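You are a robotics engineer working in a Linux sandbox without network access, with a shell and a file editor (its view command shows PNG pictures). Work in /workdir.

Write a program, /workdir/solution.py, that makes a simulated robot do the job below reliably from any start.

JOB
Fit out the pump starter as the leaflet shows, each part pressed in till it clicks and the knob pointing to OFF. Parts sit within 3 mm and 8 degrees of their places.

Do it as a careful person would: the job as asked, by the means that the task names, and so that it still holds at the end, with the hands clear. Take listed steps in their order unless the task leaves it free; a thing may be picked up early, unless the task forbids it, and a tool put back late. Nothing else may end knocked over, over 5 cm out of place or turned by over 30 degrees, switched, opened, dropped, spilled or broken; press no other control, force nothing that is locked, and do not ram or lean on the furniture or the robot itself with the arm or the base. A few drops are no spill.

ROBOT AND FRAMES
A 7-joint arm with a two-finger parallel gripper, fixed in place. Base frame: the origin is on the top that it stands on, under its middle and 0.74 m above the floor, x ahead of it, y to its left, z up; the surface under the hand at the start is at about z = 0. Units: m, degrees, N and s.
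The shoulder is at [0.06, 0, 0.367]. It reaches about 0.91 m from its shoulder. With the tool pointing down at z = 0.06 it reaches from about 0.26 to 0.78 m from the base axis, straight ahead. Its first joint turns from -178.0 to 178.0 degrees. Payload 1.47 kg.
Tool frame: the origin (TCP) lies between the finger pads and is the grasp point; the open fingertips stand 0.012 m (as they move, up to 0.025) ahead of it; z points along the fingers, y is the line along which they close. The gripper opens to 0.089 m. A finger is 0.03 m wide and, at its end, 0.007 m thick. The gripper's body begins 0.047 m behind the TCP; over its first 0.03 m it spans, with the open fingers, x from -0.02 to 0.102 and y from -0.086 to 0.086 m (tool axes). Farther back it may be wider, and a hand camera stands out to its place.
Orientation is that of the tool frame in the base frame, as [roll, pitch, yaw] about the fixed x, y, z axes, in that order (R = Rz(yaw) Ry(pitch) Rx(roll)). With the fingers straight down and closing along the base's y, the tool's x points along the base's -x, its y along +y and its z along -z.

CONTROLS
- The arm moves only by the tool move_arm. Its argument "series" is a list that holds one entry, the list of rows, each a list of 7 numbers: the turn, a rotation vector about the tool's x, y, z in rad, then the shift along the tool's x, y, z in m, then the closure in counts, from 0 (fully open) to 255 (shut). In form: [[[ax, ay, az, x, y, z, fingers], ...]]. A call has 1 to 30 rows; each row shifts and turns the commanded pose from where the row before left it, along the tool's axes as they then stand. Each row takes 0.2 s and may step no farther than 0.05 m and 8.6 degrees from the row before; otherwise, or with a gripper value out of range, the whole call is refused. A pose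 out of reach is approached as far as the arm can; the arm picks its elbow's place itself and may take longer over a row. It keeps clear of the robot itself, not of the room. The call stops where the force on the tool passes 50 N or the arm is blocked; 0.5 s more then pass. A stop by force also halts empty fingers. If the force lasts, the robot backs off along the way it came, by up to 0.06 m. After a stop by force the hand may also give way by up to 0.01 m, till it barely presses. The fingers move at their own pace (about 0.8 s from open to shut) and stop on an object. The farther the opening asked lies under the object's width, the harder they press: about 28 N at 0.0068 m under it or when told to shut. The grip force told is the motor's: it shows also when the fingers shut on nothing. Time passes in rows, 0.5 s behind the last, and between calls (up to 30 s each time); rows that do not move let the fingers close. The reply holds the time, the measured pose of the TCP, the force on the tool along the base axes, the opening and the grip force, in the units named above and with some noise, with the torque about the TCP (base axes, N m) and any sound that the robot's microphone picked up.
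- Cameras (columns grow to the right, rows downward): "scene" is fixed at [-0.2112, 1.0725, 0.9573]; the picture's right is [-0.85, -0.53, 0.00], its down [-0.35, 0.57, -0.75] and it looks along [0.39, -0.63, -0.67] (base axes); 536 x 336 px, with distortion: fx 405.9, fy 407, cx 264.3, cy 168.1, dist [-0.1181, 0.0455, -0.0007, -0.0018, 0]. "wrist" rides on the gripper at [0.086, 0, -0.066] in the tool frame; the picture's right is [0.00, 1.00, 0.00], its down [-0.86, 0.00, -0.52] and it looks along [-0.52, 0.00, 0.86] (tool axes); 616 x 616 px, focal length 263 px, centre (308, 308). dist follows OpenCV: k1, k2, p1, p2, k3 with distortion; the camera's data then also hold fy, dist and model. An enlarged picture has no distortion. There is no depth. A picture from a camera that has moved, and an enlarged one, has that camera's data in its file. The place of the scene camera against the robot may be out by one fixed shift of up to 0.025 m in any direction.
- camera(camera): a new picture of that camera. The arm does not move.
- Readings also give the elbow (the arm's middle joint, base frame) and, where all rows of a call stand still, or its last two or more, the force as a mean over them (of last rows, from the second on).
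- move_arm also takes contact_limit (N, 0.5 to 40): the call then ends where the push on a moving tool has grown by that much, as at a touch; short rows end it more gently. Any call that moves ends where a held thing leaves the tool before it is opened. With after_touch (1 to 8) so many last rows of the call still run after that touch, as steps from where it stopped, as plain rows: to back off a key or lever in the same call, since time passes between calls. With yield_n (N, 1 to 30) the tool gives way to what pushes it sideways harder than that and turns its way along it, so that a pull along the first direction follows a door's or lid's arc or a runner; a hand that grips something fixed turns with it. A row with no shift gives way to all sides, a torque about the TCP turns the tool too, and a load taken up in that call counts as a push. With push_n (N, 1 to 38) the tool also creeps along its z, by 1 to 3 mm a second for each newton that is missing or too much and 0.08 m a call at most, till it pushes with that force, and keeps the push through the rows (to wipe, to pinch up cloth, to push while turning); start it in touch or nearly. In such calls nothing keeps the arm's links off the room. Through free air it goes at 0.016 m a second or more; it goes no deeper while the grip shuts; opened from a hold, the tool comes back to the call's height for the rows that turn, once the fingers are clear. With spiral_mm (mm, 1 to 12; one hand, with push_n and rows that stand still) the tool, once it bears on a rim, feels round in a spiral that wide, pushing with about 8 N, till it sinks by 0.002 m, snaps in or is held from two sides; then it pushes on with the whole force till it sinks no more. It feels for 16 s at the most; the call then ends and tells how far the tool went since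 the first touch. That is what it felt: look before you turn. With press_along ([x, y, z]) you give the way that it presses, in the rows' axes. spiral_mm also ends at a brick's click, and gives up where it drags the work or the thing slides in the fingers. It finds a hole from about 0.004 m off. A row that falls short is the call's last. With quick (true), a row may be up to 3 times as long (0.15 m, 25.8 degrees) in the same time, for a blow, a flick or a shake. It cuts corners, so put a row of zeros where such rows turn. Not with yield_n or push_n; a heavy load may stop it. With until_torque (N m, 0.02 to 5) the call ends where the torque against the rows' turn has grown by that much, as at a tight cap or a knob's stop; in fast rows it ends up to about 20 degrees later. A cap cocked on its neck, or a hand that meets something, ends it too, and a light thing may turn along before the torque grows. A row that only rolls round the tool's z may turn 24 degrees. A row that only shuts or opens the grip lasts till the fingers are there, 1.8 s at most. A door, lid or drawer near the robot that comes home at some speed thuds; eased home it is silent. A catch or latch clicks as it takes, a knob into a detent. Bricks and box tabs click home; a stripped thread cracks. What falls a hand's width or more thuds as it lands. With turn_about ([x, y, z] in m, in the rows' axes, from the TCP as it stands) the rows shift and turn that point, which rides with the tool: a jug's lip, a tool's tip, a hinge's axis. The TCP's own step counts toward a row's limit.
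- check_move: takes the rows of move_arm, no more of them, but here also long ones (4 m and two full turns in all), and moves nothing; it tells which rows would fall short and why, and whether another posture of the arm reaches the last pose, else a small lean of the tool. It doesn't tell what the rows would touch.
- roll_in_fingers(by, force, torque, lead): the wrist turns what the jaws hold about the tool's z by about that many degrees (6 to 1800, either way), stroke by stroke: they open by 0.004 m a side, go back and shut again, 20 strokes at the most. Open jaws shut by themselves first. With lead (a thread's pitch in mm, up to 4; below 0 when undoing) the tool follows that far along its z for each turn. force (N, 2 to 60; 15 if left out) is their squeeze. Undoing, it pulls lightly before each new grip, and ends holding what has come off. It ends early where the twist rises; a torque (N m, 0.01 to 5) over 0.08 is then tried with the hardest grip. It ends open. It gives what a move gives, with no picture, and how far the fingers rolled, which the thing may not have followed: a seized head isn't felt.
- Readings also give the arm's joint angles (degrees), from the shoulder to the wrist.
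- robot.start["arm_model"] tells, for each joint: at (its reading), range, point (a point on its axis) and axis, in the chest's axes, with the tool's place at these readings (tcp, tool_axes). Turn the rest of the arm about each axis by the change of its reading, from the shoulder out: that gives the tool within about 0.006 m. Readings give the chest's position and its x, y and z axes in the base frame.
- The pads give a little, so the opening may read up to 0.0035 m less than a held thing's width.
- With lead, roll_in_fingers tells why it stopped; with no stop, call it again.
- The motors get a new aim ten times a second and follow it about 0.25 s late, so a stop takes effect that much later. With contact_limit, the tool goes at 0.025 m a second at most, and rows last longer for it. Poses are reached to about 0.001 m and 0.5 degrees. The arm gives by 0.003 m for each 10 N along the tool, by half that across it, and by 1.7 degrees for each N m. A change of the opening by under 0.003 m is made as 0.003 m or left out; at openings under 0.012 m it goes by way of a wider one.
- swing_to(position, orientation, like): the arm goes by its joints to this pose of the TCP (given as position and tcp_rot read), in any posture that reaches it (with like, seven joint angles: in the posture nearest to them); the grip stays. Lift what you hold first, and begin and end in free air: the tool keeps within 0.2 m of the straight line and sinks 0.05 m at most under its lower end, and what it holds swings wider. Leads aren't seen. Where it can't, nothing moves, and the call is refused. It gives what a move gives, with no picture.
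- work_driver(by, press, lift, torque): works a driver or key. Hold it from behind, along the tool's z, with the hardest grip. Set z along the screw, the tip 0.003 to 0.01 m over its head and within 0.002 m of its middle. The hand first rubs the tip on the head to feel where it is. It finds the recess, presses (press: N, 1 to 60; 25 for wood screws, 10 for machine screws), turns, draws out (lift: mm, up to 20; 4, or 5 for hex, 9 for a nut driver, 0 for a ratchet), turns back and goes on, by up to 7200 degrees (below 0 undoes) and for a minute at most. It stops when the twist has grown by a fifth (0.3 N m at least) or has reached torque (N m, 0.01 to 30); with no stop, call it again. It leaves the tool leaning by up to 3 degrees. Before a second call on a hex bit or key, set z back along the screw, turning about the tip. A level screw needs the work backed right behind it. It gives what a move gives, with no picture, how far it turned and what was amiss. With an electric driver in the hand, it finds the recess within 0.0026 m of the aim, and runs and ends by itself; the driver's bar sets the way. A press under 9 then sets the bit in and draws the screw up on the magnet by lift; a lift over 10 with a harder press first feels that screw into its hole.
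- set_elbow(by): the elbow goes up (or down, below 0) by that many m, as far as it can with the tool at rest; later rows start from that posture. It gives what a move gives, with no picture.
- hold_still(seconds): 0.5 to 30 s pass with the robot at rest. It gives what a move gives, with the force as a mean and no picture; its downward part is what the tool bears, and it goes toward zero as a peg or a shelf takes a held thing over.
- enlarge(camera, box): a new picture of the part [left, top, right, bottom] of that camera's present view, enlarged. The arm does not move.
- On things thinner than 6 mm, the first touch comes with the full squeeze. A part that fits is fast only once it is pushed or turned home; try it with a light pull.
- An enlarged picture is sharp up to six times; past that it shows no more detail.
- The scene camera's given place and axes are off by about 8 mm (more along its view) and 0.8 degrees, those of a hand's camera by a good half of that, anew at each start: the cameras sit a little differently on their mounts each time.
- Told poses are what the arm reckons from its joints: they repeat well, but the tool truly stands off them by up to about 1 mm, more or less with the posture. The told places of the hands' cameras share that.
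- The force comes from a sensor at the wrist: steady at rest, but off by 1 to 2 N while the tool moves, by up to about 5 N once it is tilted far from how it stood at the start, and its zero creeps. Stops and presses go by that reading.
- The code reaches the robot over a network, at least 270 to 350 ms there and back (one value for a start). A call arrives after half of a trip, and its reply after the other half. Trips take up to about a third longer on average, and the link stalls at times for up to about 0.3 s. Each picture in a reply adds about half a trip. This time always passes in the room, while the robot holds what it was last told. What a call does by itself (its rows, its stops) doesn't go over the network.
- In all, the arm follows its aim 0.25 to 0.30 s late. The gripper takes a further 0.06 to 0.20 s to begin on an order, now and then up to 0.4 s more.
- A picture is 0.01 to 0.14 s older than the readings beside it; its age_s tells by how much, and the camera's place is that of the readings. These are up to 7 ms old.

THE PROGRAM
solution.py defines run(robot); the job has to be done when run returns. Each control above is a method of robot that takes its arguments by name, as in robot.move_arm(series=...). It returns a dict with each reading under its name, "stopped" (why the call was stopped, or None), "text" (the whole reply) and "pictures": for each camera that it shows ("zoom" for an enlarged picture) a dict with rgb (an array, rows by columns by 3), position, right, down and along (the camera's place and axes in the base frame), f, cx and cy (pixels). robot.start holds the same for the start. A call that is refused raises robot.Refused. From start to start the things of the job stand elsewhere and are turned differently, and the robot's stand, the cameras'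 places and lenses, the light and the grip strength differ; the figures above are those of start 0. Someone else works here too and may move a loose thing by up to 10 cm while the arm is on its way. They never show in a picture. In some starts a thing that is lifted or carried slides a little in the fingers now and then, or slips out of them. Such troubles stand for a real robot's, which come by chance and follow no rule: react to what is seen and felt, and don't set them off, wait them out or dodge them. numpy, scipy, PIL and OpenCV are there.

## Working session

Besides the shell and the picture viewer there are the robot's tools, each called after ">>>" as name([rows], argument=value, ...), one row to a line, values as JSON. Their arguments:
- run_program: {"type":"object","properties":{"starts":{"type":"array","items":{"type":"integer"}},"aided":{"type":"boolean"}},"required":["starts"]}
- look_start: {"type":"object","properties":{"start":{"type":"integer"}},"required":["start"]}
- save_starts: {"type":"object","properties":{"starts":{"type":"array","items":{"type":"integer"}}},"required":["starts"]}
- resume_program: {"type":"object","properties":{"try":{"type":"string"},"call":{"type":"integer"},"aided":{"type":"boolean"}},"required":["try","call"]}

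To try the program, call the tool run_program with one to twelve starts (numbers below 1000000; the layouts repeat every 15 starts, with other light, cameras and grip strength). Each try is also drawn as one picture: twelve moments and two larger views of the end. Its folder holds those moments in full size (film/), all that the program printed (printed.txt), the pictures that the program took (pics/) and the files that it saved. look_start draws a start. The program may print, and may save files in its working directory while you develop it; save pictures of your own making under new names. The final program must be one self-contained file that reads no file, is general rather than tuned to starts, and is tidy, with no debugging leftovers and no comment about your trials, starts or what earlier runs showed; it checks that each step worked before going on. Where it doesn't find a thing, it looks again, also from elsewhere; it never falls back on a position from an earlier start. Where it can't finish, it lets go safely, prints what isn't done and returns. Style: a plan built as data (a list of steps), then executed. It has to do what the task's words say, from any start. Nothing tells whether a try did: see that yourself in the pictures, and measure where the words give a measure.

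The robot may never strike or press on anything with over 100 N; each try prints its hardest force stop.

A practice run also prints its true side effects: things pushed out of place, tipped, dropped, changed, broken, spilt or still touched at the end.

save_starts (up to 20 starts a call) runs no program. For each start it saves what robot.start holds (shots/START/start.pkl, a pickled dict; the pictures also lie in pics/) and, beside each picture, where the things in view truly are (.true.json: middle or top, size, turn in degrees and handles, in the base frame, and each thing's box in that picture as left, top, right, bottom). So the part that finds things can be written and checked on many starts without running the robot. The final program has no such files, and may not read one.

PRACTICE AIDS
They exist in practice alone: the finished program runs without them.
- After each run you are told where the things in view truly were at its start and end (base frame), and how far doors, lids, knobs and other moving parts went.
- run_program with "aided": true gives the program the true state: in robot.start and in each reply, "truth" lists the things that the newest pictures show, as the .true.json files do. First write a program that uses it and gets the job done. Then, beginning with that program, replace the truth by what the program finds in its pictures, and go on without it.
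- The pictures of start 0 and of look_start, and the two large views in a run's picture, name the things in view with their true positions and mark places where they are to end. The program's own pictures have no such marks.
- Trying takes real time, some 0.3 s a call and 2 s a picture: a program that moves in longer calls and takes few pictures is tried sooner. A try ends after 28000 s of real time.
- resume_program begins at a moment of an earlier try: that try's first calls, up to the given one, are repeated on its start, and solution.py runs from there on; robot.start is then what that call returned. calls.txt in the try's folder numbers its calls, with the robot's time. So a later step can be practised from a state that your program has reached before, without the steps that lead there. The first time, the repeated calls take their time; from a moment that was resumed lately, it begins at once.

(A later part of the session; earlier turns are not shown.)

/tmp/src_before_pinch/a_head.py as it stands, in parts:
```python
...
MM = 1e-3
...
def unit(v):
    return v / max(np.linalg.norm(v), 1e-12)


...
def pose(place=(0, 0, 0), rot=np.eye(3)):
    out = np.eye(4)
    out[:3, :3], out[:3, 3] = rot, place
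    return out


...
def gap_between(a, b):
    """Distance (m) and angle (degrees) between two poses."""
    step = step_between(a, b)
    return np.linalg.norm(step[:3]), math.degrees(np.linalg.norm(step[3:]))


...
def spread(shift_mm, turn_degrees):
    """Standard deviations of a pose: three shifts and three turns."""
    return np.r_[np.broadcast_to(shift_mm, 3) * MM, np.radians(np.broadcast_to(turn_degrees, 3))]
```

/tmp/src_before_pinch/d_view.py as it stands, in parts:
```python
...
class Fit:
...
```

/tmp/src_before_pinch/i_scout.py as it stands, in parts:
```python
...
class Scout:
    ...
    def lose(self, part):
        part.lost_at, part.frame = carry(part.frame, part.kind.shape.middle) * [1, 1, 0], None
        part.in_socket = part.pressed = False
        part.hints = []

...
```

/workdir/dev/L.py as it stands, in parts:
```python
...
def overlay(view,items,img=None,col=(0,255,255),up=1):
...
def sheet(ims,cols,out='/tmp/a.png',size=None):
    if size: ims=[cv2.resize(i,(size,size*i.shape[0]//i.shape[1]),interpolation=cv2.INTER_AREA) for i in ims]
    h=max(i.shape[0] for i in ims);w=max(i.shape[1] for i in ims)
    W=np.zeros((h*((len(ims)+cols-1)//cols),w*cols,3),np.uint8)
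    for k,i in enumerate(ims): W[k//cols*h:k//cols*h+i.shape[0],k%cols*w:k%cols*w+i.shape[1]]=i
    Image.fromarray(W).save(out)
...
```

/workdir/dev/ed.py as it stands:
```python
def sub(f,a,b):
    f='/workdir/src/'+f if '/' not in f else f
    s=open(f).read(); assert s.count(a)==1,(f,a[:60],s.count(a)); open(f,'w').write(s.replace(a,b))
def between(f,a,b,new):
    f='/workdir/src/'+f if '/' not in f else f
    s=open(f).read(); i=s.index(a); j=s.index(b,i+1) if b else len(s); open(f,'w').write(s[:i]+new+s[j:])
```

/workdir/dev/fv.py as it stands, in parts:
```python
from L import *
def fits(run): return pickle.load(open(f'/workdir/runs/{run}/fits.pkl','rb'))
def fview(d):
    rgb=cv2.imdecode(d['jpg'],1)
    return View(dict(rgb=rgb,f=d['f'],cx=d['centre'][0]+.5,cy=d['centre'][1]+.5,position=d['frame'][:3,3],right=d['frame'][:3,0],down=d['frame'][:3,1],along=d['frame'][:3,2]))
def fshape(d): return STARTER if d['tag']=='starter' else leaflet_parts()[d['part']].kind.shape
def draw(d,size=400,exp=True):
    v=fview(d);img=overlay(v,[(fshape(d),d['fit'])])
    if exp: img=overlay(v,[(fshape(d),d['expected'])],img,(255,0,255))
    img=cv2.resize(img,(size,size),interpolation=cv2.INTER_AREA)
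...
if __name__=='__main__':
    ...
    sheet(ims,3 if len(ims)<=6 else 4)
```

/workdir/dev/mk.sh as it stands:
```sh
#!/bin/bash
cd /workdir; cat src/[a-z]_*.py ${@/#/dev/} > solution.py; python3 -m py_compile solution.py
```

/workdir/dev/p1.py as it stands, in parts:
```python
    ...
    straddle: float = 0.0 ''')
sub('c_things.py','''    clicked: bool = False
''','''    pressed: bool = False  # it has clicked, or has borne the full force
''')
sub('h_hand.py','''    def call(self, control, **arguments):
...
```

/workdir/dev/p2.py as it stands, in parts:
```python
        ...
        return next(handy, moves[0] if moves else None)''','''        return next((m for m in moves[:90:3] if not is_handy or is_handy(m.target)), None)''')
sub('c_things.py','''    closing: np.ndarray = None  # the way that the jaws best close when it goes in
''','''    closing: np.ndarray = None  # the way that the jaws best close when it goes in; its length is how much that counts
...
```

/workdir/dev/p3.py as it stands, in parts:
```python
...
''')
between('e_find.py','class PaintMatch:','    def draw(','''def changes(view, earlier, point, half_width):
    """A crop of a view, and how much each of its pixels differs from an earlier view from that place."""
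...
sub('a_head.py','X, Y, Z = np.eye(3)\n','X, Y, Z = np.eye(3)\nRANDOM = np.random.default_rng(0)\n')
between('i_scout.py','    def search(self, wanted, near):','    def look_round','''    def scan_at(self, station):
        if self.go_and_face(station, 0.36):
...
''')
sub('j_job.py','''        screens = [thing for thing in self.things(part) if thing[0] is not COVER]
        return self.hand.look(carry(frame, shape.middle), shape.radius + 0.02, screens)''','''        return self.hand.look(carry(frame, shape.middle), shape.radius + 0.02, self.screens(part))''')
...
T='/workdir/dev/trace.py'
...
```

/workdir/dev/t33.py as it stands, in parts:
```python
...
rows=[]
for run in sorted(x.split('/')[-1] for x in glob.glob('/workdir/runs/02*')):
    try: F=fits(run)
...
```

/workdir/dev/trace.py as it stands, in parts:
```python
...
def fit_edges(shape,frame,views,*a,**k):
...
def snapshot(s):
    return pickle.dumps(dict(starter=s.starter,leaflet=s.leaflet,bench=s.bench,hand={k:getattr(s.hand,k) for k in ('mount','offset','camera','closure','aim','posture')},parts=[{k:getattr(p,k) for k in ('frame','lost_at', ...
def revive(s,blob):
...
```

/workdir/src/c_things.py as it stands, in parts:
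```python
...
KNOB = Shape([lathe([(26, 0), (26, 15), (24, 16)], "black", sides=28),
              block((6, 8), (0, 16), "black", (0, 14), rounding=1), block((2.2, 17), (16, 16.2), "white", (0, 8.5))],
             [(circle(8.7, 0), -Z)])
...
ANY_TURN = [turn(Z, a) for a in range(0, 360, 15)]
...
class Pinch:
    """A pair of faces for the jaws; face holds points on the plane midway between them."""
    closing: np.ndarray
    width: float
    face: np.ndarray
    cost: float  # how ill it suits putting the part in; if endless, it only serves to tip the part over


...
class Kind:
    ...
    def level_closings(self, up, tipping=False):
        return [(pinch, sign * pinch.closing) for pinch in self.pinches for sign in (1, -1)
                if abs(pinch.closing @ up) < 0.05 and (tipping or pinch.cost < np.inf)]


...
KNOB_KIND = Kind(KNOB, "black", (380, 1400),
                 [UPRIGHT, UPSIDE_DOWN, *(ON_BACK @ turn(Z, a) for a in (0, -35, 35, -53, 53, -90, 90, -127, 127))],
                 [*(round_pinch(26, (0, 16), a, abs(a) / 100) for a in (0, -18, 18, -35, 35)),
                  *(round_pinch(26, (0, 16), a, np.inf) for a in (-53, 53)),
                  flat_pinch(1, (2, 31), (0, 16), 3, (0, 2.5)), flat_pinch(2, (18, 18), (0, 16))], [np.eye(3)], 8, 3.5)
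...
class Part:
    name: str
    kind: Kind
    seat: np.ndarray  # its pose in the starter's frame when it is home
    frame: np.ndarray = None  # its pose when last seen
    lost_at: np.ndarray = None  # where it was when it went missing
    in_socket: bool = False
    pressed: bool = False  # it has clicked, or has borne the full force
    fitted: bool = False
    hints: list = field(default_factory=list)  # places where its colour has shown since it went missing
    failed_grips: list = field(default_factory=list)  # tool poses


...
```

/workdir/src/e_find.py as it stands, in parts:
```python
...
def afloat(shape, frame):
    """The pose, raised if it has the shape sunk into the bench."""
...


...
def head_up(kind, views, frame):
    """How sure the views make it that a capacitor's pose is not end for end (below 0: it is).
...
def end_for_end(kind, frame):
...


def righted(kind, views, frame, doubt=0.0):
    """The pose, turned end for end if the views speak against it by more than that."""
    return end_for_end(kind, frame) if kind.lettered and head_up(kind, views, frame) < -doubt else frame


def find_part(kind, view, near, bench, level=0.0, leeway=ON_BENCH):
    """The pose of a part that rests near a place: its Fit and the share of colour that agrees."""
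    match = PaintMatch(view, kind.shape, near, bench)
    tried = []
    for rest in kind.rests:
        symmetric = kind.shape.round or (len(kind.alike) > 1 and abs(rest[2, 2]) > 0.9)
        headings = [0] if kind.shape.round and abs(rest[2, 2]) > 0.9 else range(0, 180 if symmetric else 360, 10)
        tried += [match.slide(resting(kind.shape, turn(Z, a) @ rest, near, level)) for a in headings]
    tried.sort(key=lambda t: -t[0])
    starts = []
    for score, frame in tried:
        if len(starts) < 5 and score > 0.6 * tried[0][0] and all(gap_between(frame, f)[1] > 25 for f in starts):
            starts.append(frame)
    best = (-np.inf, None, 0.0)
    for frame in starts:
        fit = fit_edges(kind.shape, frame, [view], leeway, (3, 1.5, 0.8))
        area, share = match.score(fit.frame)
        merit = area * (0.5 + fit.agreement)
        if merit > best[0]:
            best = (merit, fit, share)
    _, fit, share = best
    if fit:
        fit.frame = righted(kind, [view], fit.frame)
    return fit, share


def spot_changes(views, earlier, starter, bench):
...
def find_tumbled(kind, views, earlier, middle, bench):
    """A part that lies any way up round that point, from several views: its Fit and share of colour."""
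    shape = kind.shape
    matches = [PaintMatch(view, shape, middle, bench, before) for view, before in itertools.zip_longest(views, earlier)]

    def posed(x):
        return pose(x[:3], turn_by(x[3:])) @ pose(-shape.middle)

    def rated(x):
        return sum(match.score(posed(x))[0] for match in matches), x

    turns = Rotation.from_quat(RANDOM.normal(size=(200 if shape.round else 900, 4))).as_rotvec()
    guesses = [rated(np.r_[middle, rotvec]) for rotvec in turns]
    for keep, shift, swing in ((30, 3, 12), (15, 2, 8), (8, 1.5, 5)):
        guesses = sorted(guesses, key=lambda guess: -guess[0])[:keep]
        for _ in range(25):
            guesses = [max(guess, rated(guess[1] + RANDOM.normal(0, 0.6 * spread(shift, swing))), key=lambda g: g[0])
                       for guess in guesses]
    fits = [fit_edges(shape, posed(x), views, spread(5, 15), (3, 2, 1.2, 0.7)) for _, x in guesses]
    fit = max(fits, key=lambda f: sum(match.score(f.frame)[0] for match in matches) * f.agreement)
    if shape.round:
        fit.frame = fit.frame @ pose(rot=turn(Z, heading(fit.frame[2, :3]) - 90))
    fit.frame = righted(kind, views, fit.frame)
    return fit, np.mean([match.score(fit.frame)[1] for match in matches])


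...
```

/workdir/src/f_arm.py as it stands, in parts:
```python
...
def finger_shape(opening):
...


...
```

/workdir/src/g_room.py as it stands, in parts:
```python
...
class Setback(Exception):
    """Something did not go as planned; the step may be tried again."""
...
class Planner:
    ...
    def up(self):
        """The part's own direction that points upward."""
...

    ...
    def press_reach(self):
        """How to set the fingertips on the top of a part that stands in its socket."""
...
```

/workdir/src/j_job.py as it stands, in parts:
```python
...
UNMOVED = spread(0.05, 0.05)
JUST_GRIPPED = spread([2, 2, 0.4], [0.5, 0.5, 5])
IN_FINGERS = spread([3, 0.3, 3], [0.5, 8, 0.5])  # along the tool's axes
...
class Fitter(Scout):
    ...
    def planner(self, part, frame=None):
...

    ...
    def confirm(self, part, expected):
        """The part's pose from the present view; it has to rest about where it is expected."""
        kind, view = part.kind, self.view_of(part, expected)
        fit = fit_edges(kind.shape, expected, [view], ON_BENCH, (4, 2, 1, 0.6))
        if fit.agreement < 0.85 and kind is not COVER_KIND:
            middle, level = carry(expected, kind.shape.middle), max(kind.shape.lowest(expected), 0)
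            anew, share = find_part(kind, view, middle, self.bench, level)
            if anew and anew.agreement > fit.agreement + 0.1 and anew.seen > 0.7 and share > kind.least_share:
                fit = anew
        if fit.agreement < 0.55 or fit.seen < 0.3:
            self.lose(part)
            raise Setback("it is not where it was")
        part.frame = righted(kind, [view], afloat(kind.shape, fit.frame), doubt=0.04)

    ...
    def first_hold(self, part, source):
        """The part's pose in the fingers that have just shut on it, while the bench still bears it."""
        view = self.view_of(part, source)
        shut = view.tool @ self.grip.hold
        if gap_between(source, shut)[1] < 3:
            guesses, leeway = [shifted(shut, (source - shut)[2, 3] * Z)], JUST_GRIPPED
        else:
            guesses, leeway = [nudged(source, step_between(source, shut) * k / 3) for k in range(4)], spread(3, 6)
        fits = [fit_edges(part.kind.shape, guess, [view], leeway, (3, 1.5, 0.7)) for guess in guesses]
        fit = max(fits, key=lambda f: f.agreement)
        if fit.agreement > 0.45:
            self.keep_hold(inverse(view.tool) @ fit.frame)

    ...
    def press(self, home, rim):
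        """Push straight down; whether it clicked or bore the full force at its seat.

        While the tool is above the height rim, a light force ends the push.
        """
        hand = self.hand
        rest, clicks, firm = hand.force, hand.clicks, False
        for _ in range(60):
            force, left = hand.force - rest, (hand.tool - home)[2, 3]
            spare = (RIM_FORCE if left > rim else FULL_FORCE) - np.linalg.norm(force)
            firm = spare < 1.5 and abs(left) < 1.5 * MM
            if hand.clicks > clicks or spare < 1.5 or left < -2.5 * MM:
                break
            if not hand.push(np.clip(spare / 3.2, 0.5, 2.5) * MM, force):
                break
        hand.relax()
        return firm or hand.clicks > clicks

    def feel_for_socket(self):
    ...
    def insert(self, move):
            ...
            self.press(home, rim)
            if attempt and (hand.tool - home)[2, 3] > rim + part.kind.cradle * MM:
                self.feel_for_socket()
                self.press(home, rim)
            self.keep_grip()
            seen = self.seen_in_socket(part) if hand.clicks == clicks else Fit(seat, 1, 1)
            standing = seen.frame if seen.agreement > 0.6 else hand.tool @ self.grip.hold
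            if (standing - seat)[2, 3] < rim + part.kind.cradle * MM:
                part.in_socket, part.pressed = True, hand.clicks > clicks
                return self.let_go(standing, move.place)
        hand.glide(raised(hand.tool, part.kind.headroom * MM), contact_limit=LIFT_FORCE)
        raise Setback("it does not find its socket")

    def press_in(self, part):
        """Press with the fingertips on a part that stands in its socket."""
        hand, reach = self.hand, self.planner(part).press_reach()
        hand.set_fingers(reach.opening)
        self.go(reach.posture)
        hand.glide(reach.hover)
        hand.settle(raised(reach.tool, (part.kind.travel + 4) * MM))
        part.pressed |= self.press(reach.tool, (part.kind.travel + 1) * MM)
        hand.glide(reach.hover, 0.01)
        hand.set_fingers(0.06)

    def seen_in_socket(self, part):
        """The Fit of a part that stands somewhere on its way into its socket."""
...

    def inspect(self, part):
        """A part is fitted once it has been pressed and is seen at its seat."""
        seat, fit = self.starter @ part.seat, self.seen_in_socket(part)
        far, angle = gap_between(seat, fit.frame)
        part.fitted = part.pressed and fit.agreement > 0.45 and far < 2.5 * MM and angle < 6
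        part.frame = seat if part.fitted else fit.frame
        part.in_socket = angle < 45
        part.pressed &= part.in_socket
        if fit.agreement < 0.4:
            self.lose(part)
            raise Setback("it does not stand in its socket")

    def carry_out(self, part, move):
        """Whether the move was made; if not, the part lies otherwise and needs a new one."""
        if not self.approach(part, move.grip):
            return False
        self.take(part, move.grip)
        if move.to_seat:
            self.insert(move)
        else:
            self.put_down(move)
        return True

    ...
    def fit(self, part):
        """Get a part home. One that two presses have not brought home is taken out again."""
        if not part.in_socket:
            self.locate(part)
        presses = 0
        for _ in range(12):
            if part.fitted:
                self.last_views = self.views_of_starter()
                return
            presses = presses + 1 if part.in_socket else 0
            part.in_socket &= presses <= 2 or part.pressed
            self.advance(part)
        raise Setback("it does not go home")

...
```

```bash
cd /workdir; grep -h -A14 "== knob" runs/021_start{25,35,36}/trace.txt | grep -E "press|CLICK|none|inspect" | cut -c1-220 | head -20
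```

```text
  press #908 from [0.16 -0.34 10.62 -0.16 -0.12 -0.29]
     8.9:4 8.9:7 -> none [-0.34 -0.14 8.92 -0.16 -0.12 -0.29] F [-0.6  0.   0.7]
  inspect #912 a0.90 s0.79 [-0.20 -0.50 8.67 -0.14 0.39 -0.18]
  press #918 from [-0.01 0.28 10.10 -0.17 -0.21 0.19]
     9.4:4 9.3:10 -> none [0.99 -0.32 9.50 0.01 0.19 0.20] F [-1.5  2.   1.4]
  press #871 from [0.35 0.10 10.00 0.15 0.08 0.00]
     7.1:0 4.5:-0 1.4:-0 0.7:3 0.7:11 0.6:16 0.5:22 0.5:27 -0.4:31* -> CLICK [0.35 -0.80 -0.40 -0.12 0.18 0.03] F [0.3 0.  3.7]
  inspect #884 a0.94 s0.80 [0.21 -0.14 -0.20 0.12 -0.01 -0.01]
  press #926 from [-0.30 -0.30 10.54 0.03 -0.12 0.06]
     8.5:0 8.4:10 -> none [0.10 -0.30 8.44 0.03 -0.12 0.16] F [-0.1  0.3  0.7]
  inspect #930 a0.89 s0.75 [0.49 0.17 8.55 0.27 -0.08 0.10]
  press #934 from [0.07 0.19 10.71 0.03 -0.11 0.14]
     8.5:1 5.4:0 3.2:0 0.8:0 0.6:6 0.5:15 0.4:20(4) -0.1:23 -2.3:23 -4.6:23 -> none [-0.03 0.09 -4.39 -0.61 0.18 -0.35] F [-0.2  0.1  0.5]
  inspect #946 a0.90 s0.73 [0.04 0.01 0.79 0.41 0.26 1.98]
```

```bash
cd /workdir; cat > /tmp/x.py <<'E'
import glob,re,collections
F=collections.defaultdict(list)
for d in sorted(glob.glob('/workdir/runs/0[12]*')):
    try: T=open(d+'/trace.txt').read()
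    except FileNotFoundError: continue
    blocks=T.split('\n== ')[1:]
    for k,b in enumerate(blocks):
        name=b.split(' call')[0]
        for m in re.finditer(r'([-\d.]+):(\d+)(\(\d+\))? ([-\d.]+):(-?\d+)(\(\d+\))?\* -> CLICK',b): F[name].append(max(int(m[2]),int(m[5])))
        if 'CLICK' not in b and 'press #' in b and k<len(blocks)-1: print('no click',d.split('/')[-1],name)
        if 'CLICK' not in b and 'press #' in b and k==len(blocks)-1 and 'undone []' in b: print('no click (last)',d.split('/')[-1],name)
for k,v in F.items(): print(k,len(v),min(v),sorted(v)[len(v)//2],sorted(v)[-4:])
E
python3 /tmp/x.py
```

```text
no click 018_start13 start capacitor
start capacitor 28 14 22 [26, 26, 27, 28]
run capacitor 28 14 21 [26, 26, 27, 30]
relay 28 19 23 [26, 28, 29, 31]
overload trip 27 11 24 [30, 30, 31, 32]
first fuse 27 7 11 [16, 16, 18, 35]
second fuse 24 8 13 [17, 18, 18, 20]
blue link plug 24 9 23 [32, 33, 34, 35]
yellow link plug 24 10 23 [28, 30, 30, 35]
red link plug 24 8 26 [29, 29, 30, 32]
cover 23 19 27 [33, 33, 35, 35]
knob 20 16 23 [31, 32, 32, 35]
```

```bash
cd /workdir/src; cat f_arm.py | sed -n 1,70p; sed -n 175,463p g_room.py
```

```text
# ---------------------------------------------------------------------------------------------
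# The arm's geometry
# ---------------------------------------------------------------------------------------------

DOWN = np.diag([-1.0, 1, -1])
SHOULDER = np.array([0.06, 0, 0.367])
OPENINGS = np.array([0, 8.1, 16, 26, 36.7, 46.8, 67.5, 88.8]) * MM
CLOSURES = [255, 230, 210, 180, 150, 120, 60, 0]
TIP_LEADS = np.array([24.6, 25, 25.2, 25.1, 24.5, 23.4, 19.2, 12]) * MM
PAD_HALF, PAD_LENGTH = 15 * MM, 42 * MM


def tip_lead(opening):
    """How far the fingertips stand ahead of the TCP."""
    return float(np.interp(opening, OPENINGS, TIP_LEADS))


def finger_shape(opening):
    side, tip = opening / MM / 2, tip_lead(opening) / MM
    sections = ((tip, 0, 7), (tip - 22, 0, 11), (tip - 42, 0, 18), (tip - 60, 0, 22))
    return Shape([Solid([(x, s * (side + y), z) for z, *ys in sections for y in ys for x in (-15, 15)])
                  for s in (-1, 1)] + [block((44, 2 * side + 90), (-70, tip - 56))])


def hand_balls(opening):
    """Balls (x, y, z, radius) that fill the hand, in the tool's frame; the fingers come first."""
    side, tip = opening / MM / 2, tip_lead(opening) / MM
    balls = [(x * (15 - r), s * (side + r), tip - back, r)
             for back, r, across in ((2.5, 3.5, 5), (9, 4, 4), (17, 5, 3), (27, 6, 3), (38, 8, 2))
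             for x in np.linspace(-1, 1, across) for s in (-1, 1)]
    swing = math.asin((side - 9) / 55) + math.radians(27)
    finger, pivot = np.array([side + 10, tip - 53, 14]), np.array([35, -91, 12])
    knuckle = pivot + [45 * math.sin(swing), 45 * math.cos(swing), 0]
    linkage = (finger, (finger + knuckle) / 2, knuckle, (knuckle + pivot) / 2)
    balls += [(0, s * y, z, r) for s in (-1, 1) for y, z, r in linkage]
    balls += [(0, y, -68, 23) for y in (-32, 0, 32)] + [(0, y, -97, 32) for y in (-24, 24)]
    balls += [(0, y, -128, 38) for y in (-16, 16)] + [(-38, y, z, 20) for y in (-14, 14) for z in (-100, -120)]
    balls += [(86, 0, -66, 21), (68, 0, -88, 10), (52, 0, -104, 10), (0, 0, -165, 52), (0, 0, -205, 48)]
    return np.array(balls) * MM


FINGER_BALLS = 34


class Chain:
    """Forward and inverse kinematics, for many postures at a time."""

    def __init__(self, start):
        model, chest = start["arm_model"], np.array(start["chest position"])
        self.zero = np.radians(model["at"])
        self.points = np.array(model["point"]) + chest
        self.axes = np.array([unit(np.array(a)) for a in model["axis"]])
        self.tool = reply_pose(start)
        low, high = (np.array(model["range"]) + [4, -4]).T
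        self.low = np.radians(np.maximum(low, [-180, -60, -70, 12, -180, -180, -180]))
        self.high = np.radians(np.minimum(high, [180, 180, 70, 180, 180, 180, 180]))
        self.skews = np.array([np.cross(np.eye(3), a) for a in self.axes])

    def forward(self, q):
        """Tool poses, and each joint's point and axis."""
        n = len(q)
        rot, place = np.tile(np.eye(3), (n, 1, 1)), np.zeros((n, 3))
        points, axes = np.empty((n, 7, 3)), np.empty((n, 7, 3))
        for j, skew in enumerate(self.skews):
            points[:, j], axes[:, j] = rot @ self.points[j] + place, rot @ self.axes[j]
            a = (q[:, j] - self.zero[j])[:, None, None]
            rot = rot @ (np.eye(3) + np.sin(a) * skew + (1 - np.cos(a)) * (skew @ skew))
            place = points[:, j] - rot @ self.points[j]
        tools = np.tile(np.eye(4), (n, 1, 1))
        tools[:, :3, :3], tools[:, :3, 3] = rot @ self.tool[:3, :3], rot @ self.tool[:3, 3] + place
            return spare(np.linspace(nodes[a], nodes[b], int(np.abs(nodes[a] - nodes[b]).max() / 0.03) + 2)).min()

        for more, least in ((0, 0), (90, 0), (0, -0.6 * margin)):
            scattered = RANDOM.choice(nodes, more) + RANDOM.normal(0, [0.25, 0.2, 0.05, 0.2, 0.2, 0.3, 0.5], (more, 7))
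            nodes = np.vstack([nodes, scattered.clip(self.chain.low, self.chain.high)])
            usable = spare(nodes) > least
            lengths = (np.abs(nodes[:, None] - nodes).max(2) + 0.1) * np.outer(usable, usable)
            while path := shortest_path(lengths):
                blocked = next((leg for leg in zip(path, path[1:]) if spare_between(*leg) <= least), None)
                if not blocked:
                    return nodes[path[1:]]
                lengths[blocked] = lengths[blocked[::-1]] = 0
        raise Setback("there is no free way for the arm")

    def viewpoints(self, camera, target, distance, balls):
        """Free tool poses from which the hand camera sees the target: (pose, posture, cost)."""
        sight = turn(Y, -10) @ Z
        leans = (-35, -15, 10, 30, 50, 65)
        rots = np.array([tool_axes(turn(Z, a) @ Y, lean) for a in range(0, 360, 20) for lean in leans])
        tools = np.array([pose(target - rot @ (distance * sight + camera[:3, 3]), rot) for rot in rots])
        q, ok = self.chain.solve(tools)
        ok &= self.clearance(q, balls) > 0.035
        cost = self.strain(q) + np.abs(np.resize(leans, len(q)) - 10) / 25
        return [(tools[k], q[k], cost[k]) for k in np.flatnonzero(ok)]


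# ---------------------------------------------------------------------------------------------
# Choosing grips and moves
# ---------------------------------------------------------------------------------------------

@dataclass
class Grip:
    """A way of taking a part; hold is the part's pose in the tool's frame once the jaws are shut."""
    source: np.ndarray
    hold: np.ndarray
    width: float
    pick: Reach
    cost: float


@dataclass
class Move:
    """A grip, and the pose in which the part is to be left."""
    grip: Grip
    target: np.ndarray
    place: Reach
    cost: float
    to_seat: bool = False


def pad_cover(points, width):
    """The share of such points, given in the tool's frame, that the pads cover."""
    tip, x, z = tip_lead(width), points[..., 0], points[..., 2]
    depth = np.minimum(PAD_HALF - np.abs(x), np.minimum(tip - z, z - tip + PAD_LENGTH))
    return ramp(depth, 0, 4 * MM).mean(-1) * (depth.max(-1) > 3 * MM)


def best_hold(kind, pinch, rot, floors):
    """Where the pads bear best on a part when the tool is turned by rot in the part's frame.

    floors are (direction, height) pairs that the fingertips must stay above. Gives the part's
    pose in the tool's frame and the share of the part's face that is covered.
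    """
    tip, middle = tip_lead(pinch.width), pinch.face.mean(0)
    places = np.array(list(itertools.product(np.arange(-16, 17), [0], np.arange(-10, 44, 0.5)))) * MM
    ok = places[:, 2] + ((kind.shape.corners - middle) @ rot)[:, 2].min() > -0.036
    for (up, height), side in itertools.product([*floors, *kind.floors], (-PAD_HALF, PAD_HALF)):
        ok &= (middle + ([side, 0, tip] - places) @ rot.T) @ up >= height
    if not ok.any():
        return np.eye(4), 0.0
    places = places[ok]
    cover = pad_cover(places[:, None] + (pinch.face - middle) @ rot, pinch.width)
    k = (cover - 12 * np.abs(places[:, 0]) - 3 * np.abs(places[:, 2] - tip + 0.015) - (cover == 0)).argmax()
    return pose(places[k] - rot.T @ middle, rot.T), cover[k]


TIP_FLOOR = 2.3 * MM


def bench_floor(kind, up, lift=0.0):
    return up, (kind.shape.corners @ up).min() + TIP_FLOOR + lift


@dataclass
class Seating:
    """A hold with which a part can be put home, and the hand's way there."""
    hold: np.ndarray
    width: float
    place: Reach
    cost: float


@dataclass
class Planner:
    """Chooses the next move for a part, in a room that holds everything else."""
    navigator: Navigator
    posture: np.ndarray
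    kind: Kind
    frame: np.ndarray
    seat: np.ndarray
    failed_grips: list
    known_seatings: list = field(default_factory=list)

    GAP, SEAT_GAP, RISE = 0.014, 0.008, 0.05
    LEAN_COSTS = {0: 0, 12: 0.1, 25: 0.4, 38: 0.9, -12: 0.4, -25: 1.2, -38: 2}  # a low camera judges depth badly
    SKEWS = ([(0, 0)], [(0, -15), (0, 15), (-12, 0), (12, 0)],  # degrees out of level, and round the upright
             [*itertools.product((-15, 15), (-15, 15)), (0, -28), (0, 28), (-24, 0), (24, 0)],
             [*itertools.product((-20, 20), (-28, 28)), (0, -38), (0, 38), (-40, 0), (40, 0)])

    @property
    def up(self):
        """The part's own direction that points upward."""
        return self.kind.nearest_up(self.frame[2, :3])

    @property
    def upright(self):
        return self.up @ self.kind.up > 0.5

    def step_on(self):
        """To the seat if it stands upright, else stand it up."""
        return self.seat_move() if self.upright else self.bench_move(self.tipping_grips())

    def next_move(self):
        """A step on; failing that, a move to a roomier place."""
        return (self.step_on() or self.move_aside(self.is_handy) or (self.upright and self.seat_move(np.inf))
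                or self.move_aside(lambda frame: True))

    def move_aside(self, is_handy):
        return self.bench_move([(grip, self.up) for grip in self.loose_grips()], is_handy)

    def is_handy(self, frame):
        """Whether the part, left in that pose, could be taken a step further."""
        return bool(replace(self, frame=frame).step_on())

    def picks(self, tools, width):
        loads = np.array([load_balls(self.kind.shape, self.frame)] * len(tools))
        rise = max(self.RISE, self.kind.headroom * MM)
        found = self.navigator.reaches(tools, width + self.GAP, rise, loads=loads)
        if not any(found):
            found = self.navigator.reaches(tools, width + self.SEAT_GAP, rise, MM, loads)
        return [None if reach is None or self.has_failed(reach.tool) else reach for reach in found]

    def has_failed(self, tool):
        return any(np.less(gap_between(tool, failed), (0.012, 20)).all() for failed in self.failed_grips)

    def travel(self, pick, place):
        return 0.12 * np.abs(pick.posture - self.posture).max() + 0.2 * np.abs(place.posture - pick.posture).max()

    def seatings(self):
        """The holds that suit the seat, the best first; each is as deep as the socket allows."""
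        kind, found = self.kind, self.known_seatings
        if found:
            return found
        for (pinch, closing), lean in itertools.product(kind.level_closings(kind.up), self.LEAN_COSTS):
            for higher in (0, 2, 4):
                floor = kind.up, (kind.tips + higher) * MM
                hold, cover = best_hold(kind, pinch, tool_axes(closing, lean, kind.up), [floor])
                tools = (self.seat @ inverse(hold))[None]
                if not cover or self.navigator.room.clearance(placed(hand_balls(pinch.width), tools)).min() < 0.8 * MM:
                    continue
                place, = self.navigator.reaches(tools, pinch.width + self.SEAT_GAP, (kind.travel + kind.headroom) * MM,
                                                0.2 * MM, slants=(0,))
                if place:
                    cost = self.LEAN_COSTS[lean] + pinch.cost + higher / 20 + place.cost
                    found.append(Seating(hold, pinch.width, place, cost))
                    break
        found.sort(key=lambda s: s.cost)
        return found

    def seat_move(self, slack=1.3):
        """The best move to the seat, with a hold that costs at most slack more than the best of all."""
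        kind, moves = self.kind, []
        sources = [f for f in (self.frame @ pose(rot=a) for a in kind.alike) if f[2, :3] @ kind.up > 0.9]
        for seating in self.seatings() if sources else ():
            if seating.cost > min([self.seatings()[0].cost + slack] + [m.cost - 0.1 for m in moves]):
                break
            picks = self.picks([source @ inverse(seating.hold) for source in sources], seating.width)
            moves += [Move(Grip(source, seating.hold, seating.width, pick, pick.cost), self.seat, seating.place,
                           seating.cost + pick.cost + self.travel(pick, seating.place), to_seat=True)
                      for source, pick in zip(sources, picks) if pick]
        return min(moves, key=lambda m: m.cost, default=None)

    def press_reach(self):
        """How to set the fingertips on the top of a part that stands in its socket."""
        kind, up = self.kind, self.kind.up
        top = up * ((kind.shape.solids[0] if kind.straddle else kind.shape).corners @ up).max()
        closings = [X, -X] if kind.straddle else [turn(up, a) @ X for a in range(0, 360, 30)]
        for leans in ((0,), (-15, 15), (-30, 30)):
            tools = [self.seat @ pose(top, tool_axes(closing, lean, up))
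                     @ pose([PAD_HALF * np.sign(lean), 0, -tip_lead(kind.straddle)])
                     for closing in closings for lean in leans]
            found = self.navigator.reaches(tools, kind.straddle, kind.travel * MM + 0.025, 0.2 * MM, slants=(0,))
            if any(found):
                return min(filter(None, found), key=lambda reach: reach.cost + self.travel(reach, reach))
        raise Setback("there is no room to press on it")

    def tipping_grips(self):
        """Ways of taking the part so that a quarter turn of the hand raises its top: (grip, new upward axis)."""
        kind, grips = self.kind, []
        for (pinch, closing), tip in itertools.product(kind.level_closings(self.up, tipping=True), (-90, 90)):
            new_up = turn(closing, -tip) @ self.up
            if (new_up - self.up) @ kind.up < 0.5:
                continue
            floors = [bench_floor(kind, self.frame[2, :3]), bench_floor(kind, new_up)]
            holds = [best_hold(kind, pinch, tool_axes(closing, lean, self.up), floors)
                     for lean in range(-45, 71, 5) if -45 <= lean + tip <= 70]
            picks = self.picks([self.frame @ inverse(hold) for hold, _ in holds], pinch.width)
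            grips += [(Grip(self.frame, hold, pinch.width, pick, pick.cost + 0.5 * (1 - cover)), new_up)
                      for (hold, cover), pick in zip(holds, picks) if pick and cover]
        return grips

    def loose_grips(self):
        """Ways of taking the part just to carry it. Jaws that come askew turn it as they shut."""
        kind, grips, plain = self.kind, [], {}
        leans = (-48, -36, -24, -12, 0, 12, 24, 36, 48, 60)
        lifts = np.array([0, 6] if kind.shape.lowest(self.frame) < 3 * MM else [0, 3, 6, 10, 15, 21]) * MM
        for (pinch, closing), lean, lift in itertools.product(kind.level_closings(self.up), leans, lifts):
            floor = bench_floor(kind, self.frame[2, :3], lift)
            hold, cover = best_hold(kind, pinch, tool_axes(closing, lean, self.up), [floor])
            across = hold[:3, :3] @ np.cross(self.up, closing)
            plain.setdefault(pinch, []).extend(shifted(hold, across * s * MM) for s in (0, -9, 9) if cover)
        for skews in self.SKEWS:
            for pinch, skew in itertools.product(plain, skews):
                grips += self.skewed_grips(pinch, plain[pinch], *skew)
            if min((grip.cost for grip in grips), default=np.inf) < 2.2:
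                break
        return grips

    def skewed_grips(self, pinch, holds, tilt, twist):
        """Grips with the jaws askew by so much. Past the part's diagonal they would turn it the wrong way."""
        middle, across = pinch.face.mean(0), np.cross(self.up, pinch.closing)
        less, rot, more = (turn(self.up, k * twist) @ turn(across, k * tilt) for k in (0.9, 1, 1.1))
        narrows = np.ptp(self.kind.shape.corners @ less @ pinch.closing) - np.ptp(
            self.kind.shape.corners @ more @ pinch.closing)
        skew, closing = pose(middle - rot @ middle, rot), rot @ pinch.closing
        span = np.ptp(pinch.face @ closing) + pinch.width * closing @ pinch.closing
        span = np.clip(span, pinch.width, pinch.width + 0.02)
        if narrows > 0.3 * MM or span + self.SEAT_GAP > OPENINGS[-1] or not holds:
            return []
        tools = np.array([self.frame @ skew @ inverse(hold) for hold in holds])
        tips = placed(hand_balls(span + self.GAP)[:FINGER_BALLS], tools)
        tools[:, 2, 3] += np.maximum(TIP_FLOOR - MM - (tips[..., 2] - tips[..., 3]).min(1), 0)
        shut = [inverse(tool) @ self.frame @ skew for tool in tools]
        shut = [shifted(hold, -Y * carry(hold, middle)[1]) for hold in shut]
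        covers = [pad_cover(carry(hold, pinch.face), pinch.width) for hold in shut]
        upset = 0.9 * self.kind.shape.radius * (abs(tilt) + abs(twist))
        return [Grip(self.frame, hold, pinch.width, pick,
                     pick.cost + upset + 1.5 * (1 - cover) + angle_between(tool[:3, 2], -Z) / 60)
                for tool, hold, cover, pick in zip(tools, shut, covers, self.picks(tools, span))
                if pick and cover > (0.2 if upset else 0.05)]

    def free_spots(self, elsewhere):
        """Bare places on the bench where the hand can come straight down, the handiest first."""
        room, shape = self.navigator.room, self.kind.shape
        grid, here = room.chart.grid, carry(self.frame, shape.middle)[:2]
        bare = room.chart.bare | (np.linalg.norm(grid.xy - here, axis=2) < 2.2 * shape.radius) & ~room.chart.taken
        spots, edge = grid.xy[::4, ::4], ndimage.distance_transform_edt(bare)[::4, ::4] * grid.pitch
        out, away = (np.linalg.norm(spots - at, axis=2) for at in (SHOULDER[:2], here))
        good = (edge > shape.radius + 0.01) & (out > 0.26) & (out < 0.62) & (away >= 0.05 * elsewhere)
        spots, edge, away = spots[good], edge[good], away[good]
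        low, middle, high = (room.distance(np.c_[spots, np.full(len(spots), z)]) for z in (0.005, 0.1, 0.2))
        edge, headroom = np.minimum(edge, low), np.minimum(middle, high) * (low > shape.radius)
        cost = (2 * away + np.linalg.norm(spots - self.seat[:2, 3], axis=1)
                + ramp(edge, shape.radius + 0.04, shape.radius) + ramp(headroom, 0.1, 0.085))
        chosen = []
        for k in np.argsort(cost):
            if len(chosen) < 12 and headroom[k] > 0.085 and all(np.linalg.norm(spots[k] - s) > 0.06 for s, _ in chosen):
                chosen.append((spots[k], cost[k]))
        return chosen

    def bench_move(self, grips, is_handy=None):
        """The best of these grips with a place on the bench; given a test, another place that passes it."""
        shape, moves = self.kind.shape, []
        spots = self.free_spots(elsewhere=bool(is_handy)) if grips else []
        for grip, up in sorted(grips, key=lambda g: g[0].cost)[:8] if spots else ():
            if moves and grip.cost > min(m.cost for m in moves) - 0.5:
                break
            side = unit(np.cross(up, np.roll(up, 1)))
            level = np.array([np.cross(side, up), side, up])
            options = [(resting(shape, turn(Z, a) @ level, spot), extra)
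                       for spot, extra in spots for a in range(0, 360, 30)]
            places = self.navigator.reaches([target @ inverse(grip.hold) for target, _ in options],
                                            grip.width + self.GAP, self.RISE, slants=(0,))
            moves += [Move(grip, target, place, grip.cost + extra + place.cost + self.travel(grip.pick, place))
                      for (target, extra), place in zip(options, places) if place]
        moves.sort(key=lambda m: m.cost)
        return next((m for m in moves[:100:5] if not is_handy or is_handy(m.target)), None)
```

```bash
cd /workdir/dev; cat > /tmp/x.py <<'E'
from ed import *
sub('c_things.py',"if endless, it only serves to tip the part over","if endless, it only serves to raise it from its side")
sub('c_things.py',"and (tipping or pinch.cost < np.inf)]","and (tipping and abs(up[2]) < 0.1 or pinch.cost < np.inf)]")
sub('c_things.py',"""    pressed: bool = False  # it has clicked, or has borne the full force
""","""    clicked: bool = False
    firm: bool = False  # it has borne the full force at the height of its seat
""")
between('e_find.py',"def righted(","def find_part(",'''def righted(kind, views, fit, doubt=0.0):
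    """The Fit the right way round. A can looks much the same end for end, and the knob at any spin, too."""
    ends = fit.frame, end_for_end(kind, fit.frame)
    if kind.lettered and head_up(kind, views, fit.frame) < -doubt:
        return replace(fit, frame=ends[1])
    if kind is KNOB_KIND and 0.3 < fit.agreement < 0.85:
        guesses = [end @ pose(rot=spin) for end in ends for spin in ANY_TURN]
        fits = [fit_edges(KNOB, guess, views, spread(1, [1, 1, 10]), (2, 1), axes=guess[:3, :3]) for guess in guesses]
        return max([fit, *fits], key=lambda f: f.agreement + 0.1 * (f is fit))
    return fit


''')
sub('e_find.py',"""    if fit:
        fit.frame = righted(kind, [view], fit.frame)
    return fit, share
""","""    return fit and righted(kind, [view], fit), share
""")
sub('e_find.py',"    fit.frame = righted(kind, views, fit.frame)\n","    fit = righted(kind, views, fit)\n")
sub('j_job.py',"""                fit = anew
        if fit.agreement < 0.55""","""                fit = anew
        fit = righted(kind, [view], fit, doubt=0.04)
        if fit.agreement < 0.55""")
sub('j_job.py',"part.frame = righted(kind, [view], afloat(kind.shape, fit.frame), doubt=0.04)","part.frame = afloat(kind.shape, fit.frame)")
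sub('j_job.py',"""        fit = max(fits, key=lambda f: f.agreement)
        return replace(fit, frame=righted(part.kind, [view], fit.frame, doubt=0.08))
""","""        return righted(part.kind, [view], max(fits, key=lambda f: f.agreement), doubt=0.08)
""")
sub('j_job.py',"JUST_GRIPPED = spread([2, 2, 0.4], [0.5, 0.5, 5])","JUST_GRIPPED = spread([2, 0.5, 0.4], [0.5, 0.5, 5])  # across the jaws' line, along it, and upward")
sub('j_job.py',"""        shut = view.tool @ self.grip.hold
""","""        shut, across = view.tool @ self.grip.hold, unit(np.cross(view.tool[:3, 1], Z))
        axes = np.c_[across, np.cross(Z, across), Z]
""")
sub('j_job.py',"[view], leeway, (3, 1.5, 0.7)) for guess in guesses]","[view], leeway, (3, 1.5, 0.7), axes=axes) for guess in guesses]")
sub('j_job.py','"""Push straight down; whether it clicked or bore the full force at its seat.','"""Push straight down till it clicks; whether it bore the full force at its seat instead.')
sub('j_job.py',"        return firm or hand.clicks > clicks\n","        return firm\n")
sub('j_job.py',"part.in_socket, part.pressed = True, hand.clicks > clicks","part.in_socket, part.clicked, part.firm = True, hand.clicks > clicks, False")
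sub('j_job.py',"""        hand, reach = self.hand, self.planner(part).press_reach()
""","""        hand, reach, clicks = self.hand, self.planner(part).press_reach(), self.hand.clicks
""")
sub('j_job.py',"""        part.pressed |= self.press(reach.tool, (part.kind.travel + 1) * MM)
""","""        part.firm = self.press(reach.tool, (part.kind.travel + 1) * MM)
        part.clicked |= hand.clicks > clicks
""")
between('j_job.py','    def inspect(','    def carry_out(','''    def inspect(self, part):
        """Two signs out of three make a part fitted: its click, its firmness, and the sight of it at its seat."""
        seat, fit = self.starter @ part.seat, self.seen_in_socket(part)
        far, angle = gap_between(seat, fit.frame)
        in_place = fit.agreement > 0.45 and far < 2.5 * MM and angle < 6
        part.fitted = sum([part.clicked, part.firm, in_place]) > 1
        part.frame = seat if part.fitted else fit.frame
        part.in_socket = part.clicked or angle < 45
        if fit.agreement < 0.4 and not part.clicked:
            self.lose(part)
            raise Setback("it does not stand in its socket")

''')
sub('j_job.py',"part.in_socket &= presses <= 2 or part.pressed","part.in_socket &= presses <= 2")
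sub('i_scout.py',"part.in_socket = part.pressed = False","part.in_socket = part.clicked = part.firm = False")
E
PYTHONPATH=.:$PYTHONPATH python3 /tmp/x.py; sed -i "s/'in_socket','pressed','fitted'/'in_socket','clicked','firm','fitted'/" trace.py; grep -n "pressed" ../src/*.py
```

```text
../src/a_head.py:5:bench, taken from above, looked at in the fingers and pressed home. The cover and the knob follow.
../src/k_plan.py:56:        print("Every part is pressed home and the knob points to OFF.")
```

```bash
cd /workdir/dev; cat > /tmp/x.py <<'E'
from fv import *
ims=[]
for run in sorted(x.split('/')[-1] for x in glob.glob('/workdir/runs/02*')):
    try: F=fits(run)
    except Exception: continue
    for d in F:
        if d['part']==10 and d['tag'] in('confirm','inspect') and d['agreement']<0.85 and 'tool' in d:
            v=fview(d);v.screens=[(finger_shape(d['opening']),d['tool'])];t=time.time()
            f=righted(KNOB_KIND,[v],Fit(d['fit'],d['agreement'],1))
            ch=f.agreement!=d['agreement']
            print(run,d['tag'],d['call'],'%.2f>%.2f'%(d['agreement'],f.agreement),'%.0f deg'%gap_between(f.frame,d['fit'])[1],'%.1fs'%(time.time()-t))
            if d['agreement']>.3:
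                img=overlay(v,[(KNOB,f.frame)],np.uint8(255*(v.rgb/255)**.6));h=img.shape[0];img=cv2.resize(img[h//6:-h//6,h//6:-h//6],(260,260),interpolation=cv2.INTER_AREA)
                cv2.putText(img,f"{d['call']} {d['agreement']:.2f}>{f.agreement:.2f}",(3,14),0,0.45,(255,255,0));ims.append(img)
sheet(ims[:25],5)
E
PYTHONPATH=.:$PYTHONPATH OMP_NUM_THREADS=1 python3 /tmp/x.py
```

```text
024_start1 confirm 1112 0.08>0.08 0 deg 0.0s
024_start1 confirm 1121 0.68>1.00 127 deg 0.3s
024_start1 confirm 1133 0.82>0.97 126 deg 0.3s
024_start1 confirm 1150 0.65>1.00 127 deg 0.3s
024_start1 confirm 1170 0.58>1.00 126 deg 0.3s
024_start8 confirm 1802 0.72>0.97 179 deg 0.3s
024_start8 confirm 1869 0.62>0.96 52 deg 0.3s
024_start8 confirm 1886 0.17>0.17 0 deg 0.0s
024_start8 confirm 1914 0.75>0.92 180 deg 0.3s
024_start8 confirm 1933 0.57>0.93 180 deg 0.3s
024_start8 confirm 1966 0.21>0.21 0 deg 0.0s
024_start8 confirm 1975 0.68>0.97 33 deg 0.3s
024_start8 confirm 1994 0.69>0.97 15 deg 0.3s
026_start1 confirm 986 0.72>0.97 180 deg 0.3s
026_start10 confirm 1070 0.75>0.99 179 deg 0.3s
026_start3 confirm 930 0.66>0.97 179 deg 0.3s
026_start8 confirm 1008 0.69>0.99 179 deg 0.3s
026_start8 confirm 1027 0.46>0.46 0 deg 0.3s
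```

View /tmp/a.png

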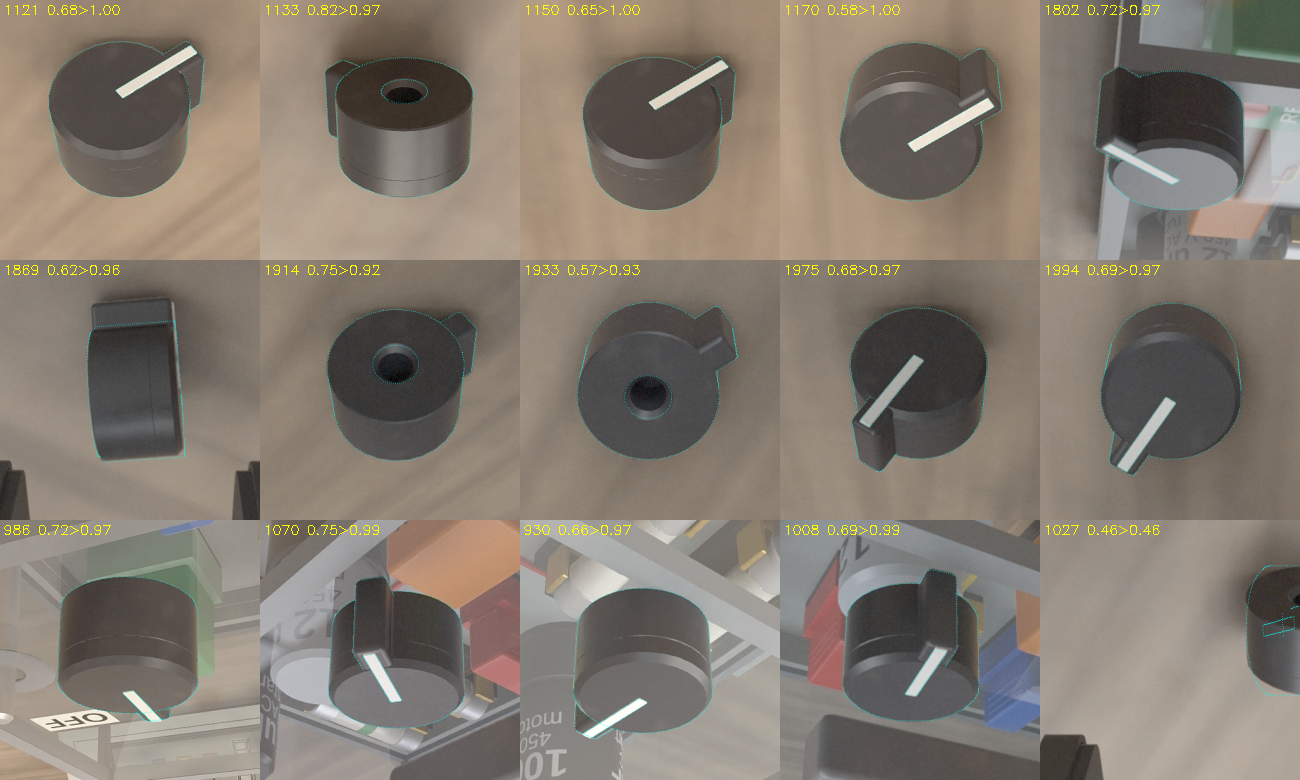

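```bash
cd /workdir/dev; ./mk.sh; wc ../solution.py; awk 'length>120' ../solution.py | head
```

```text
  2415  14389 121056 ../solution.py
```

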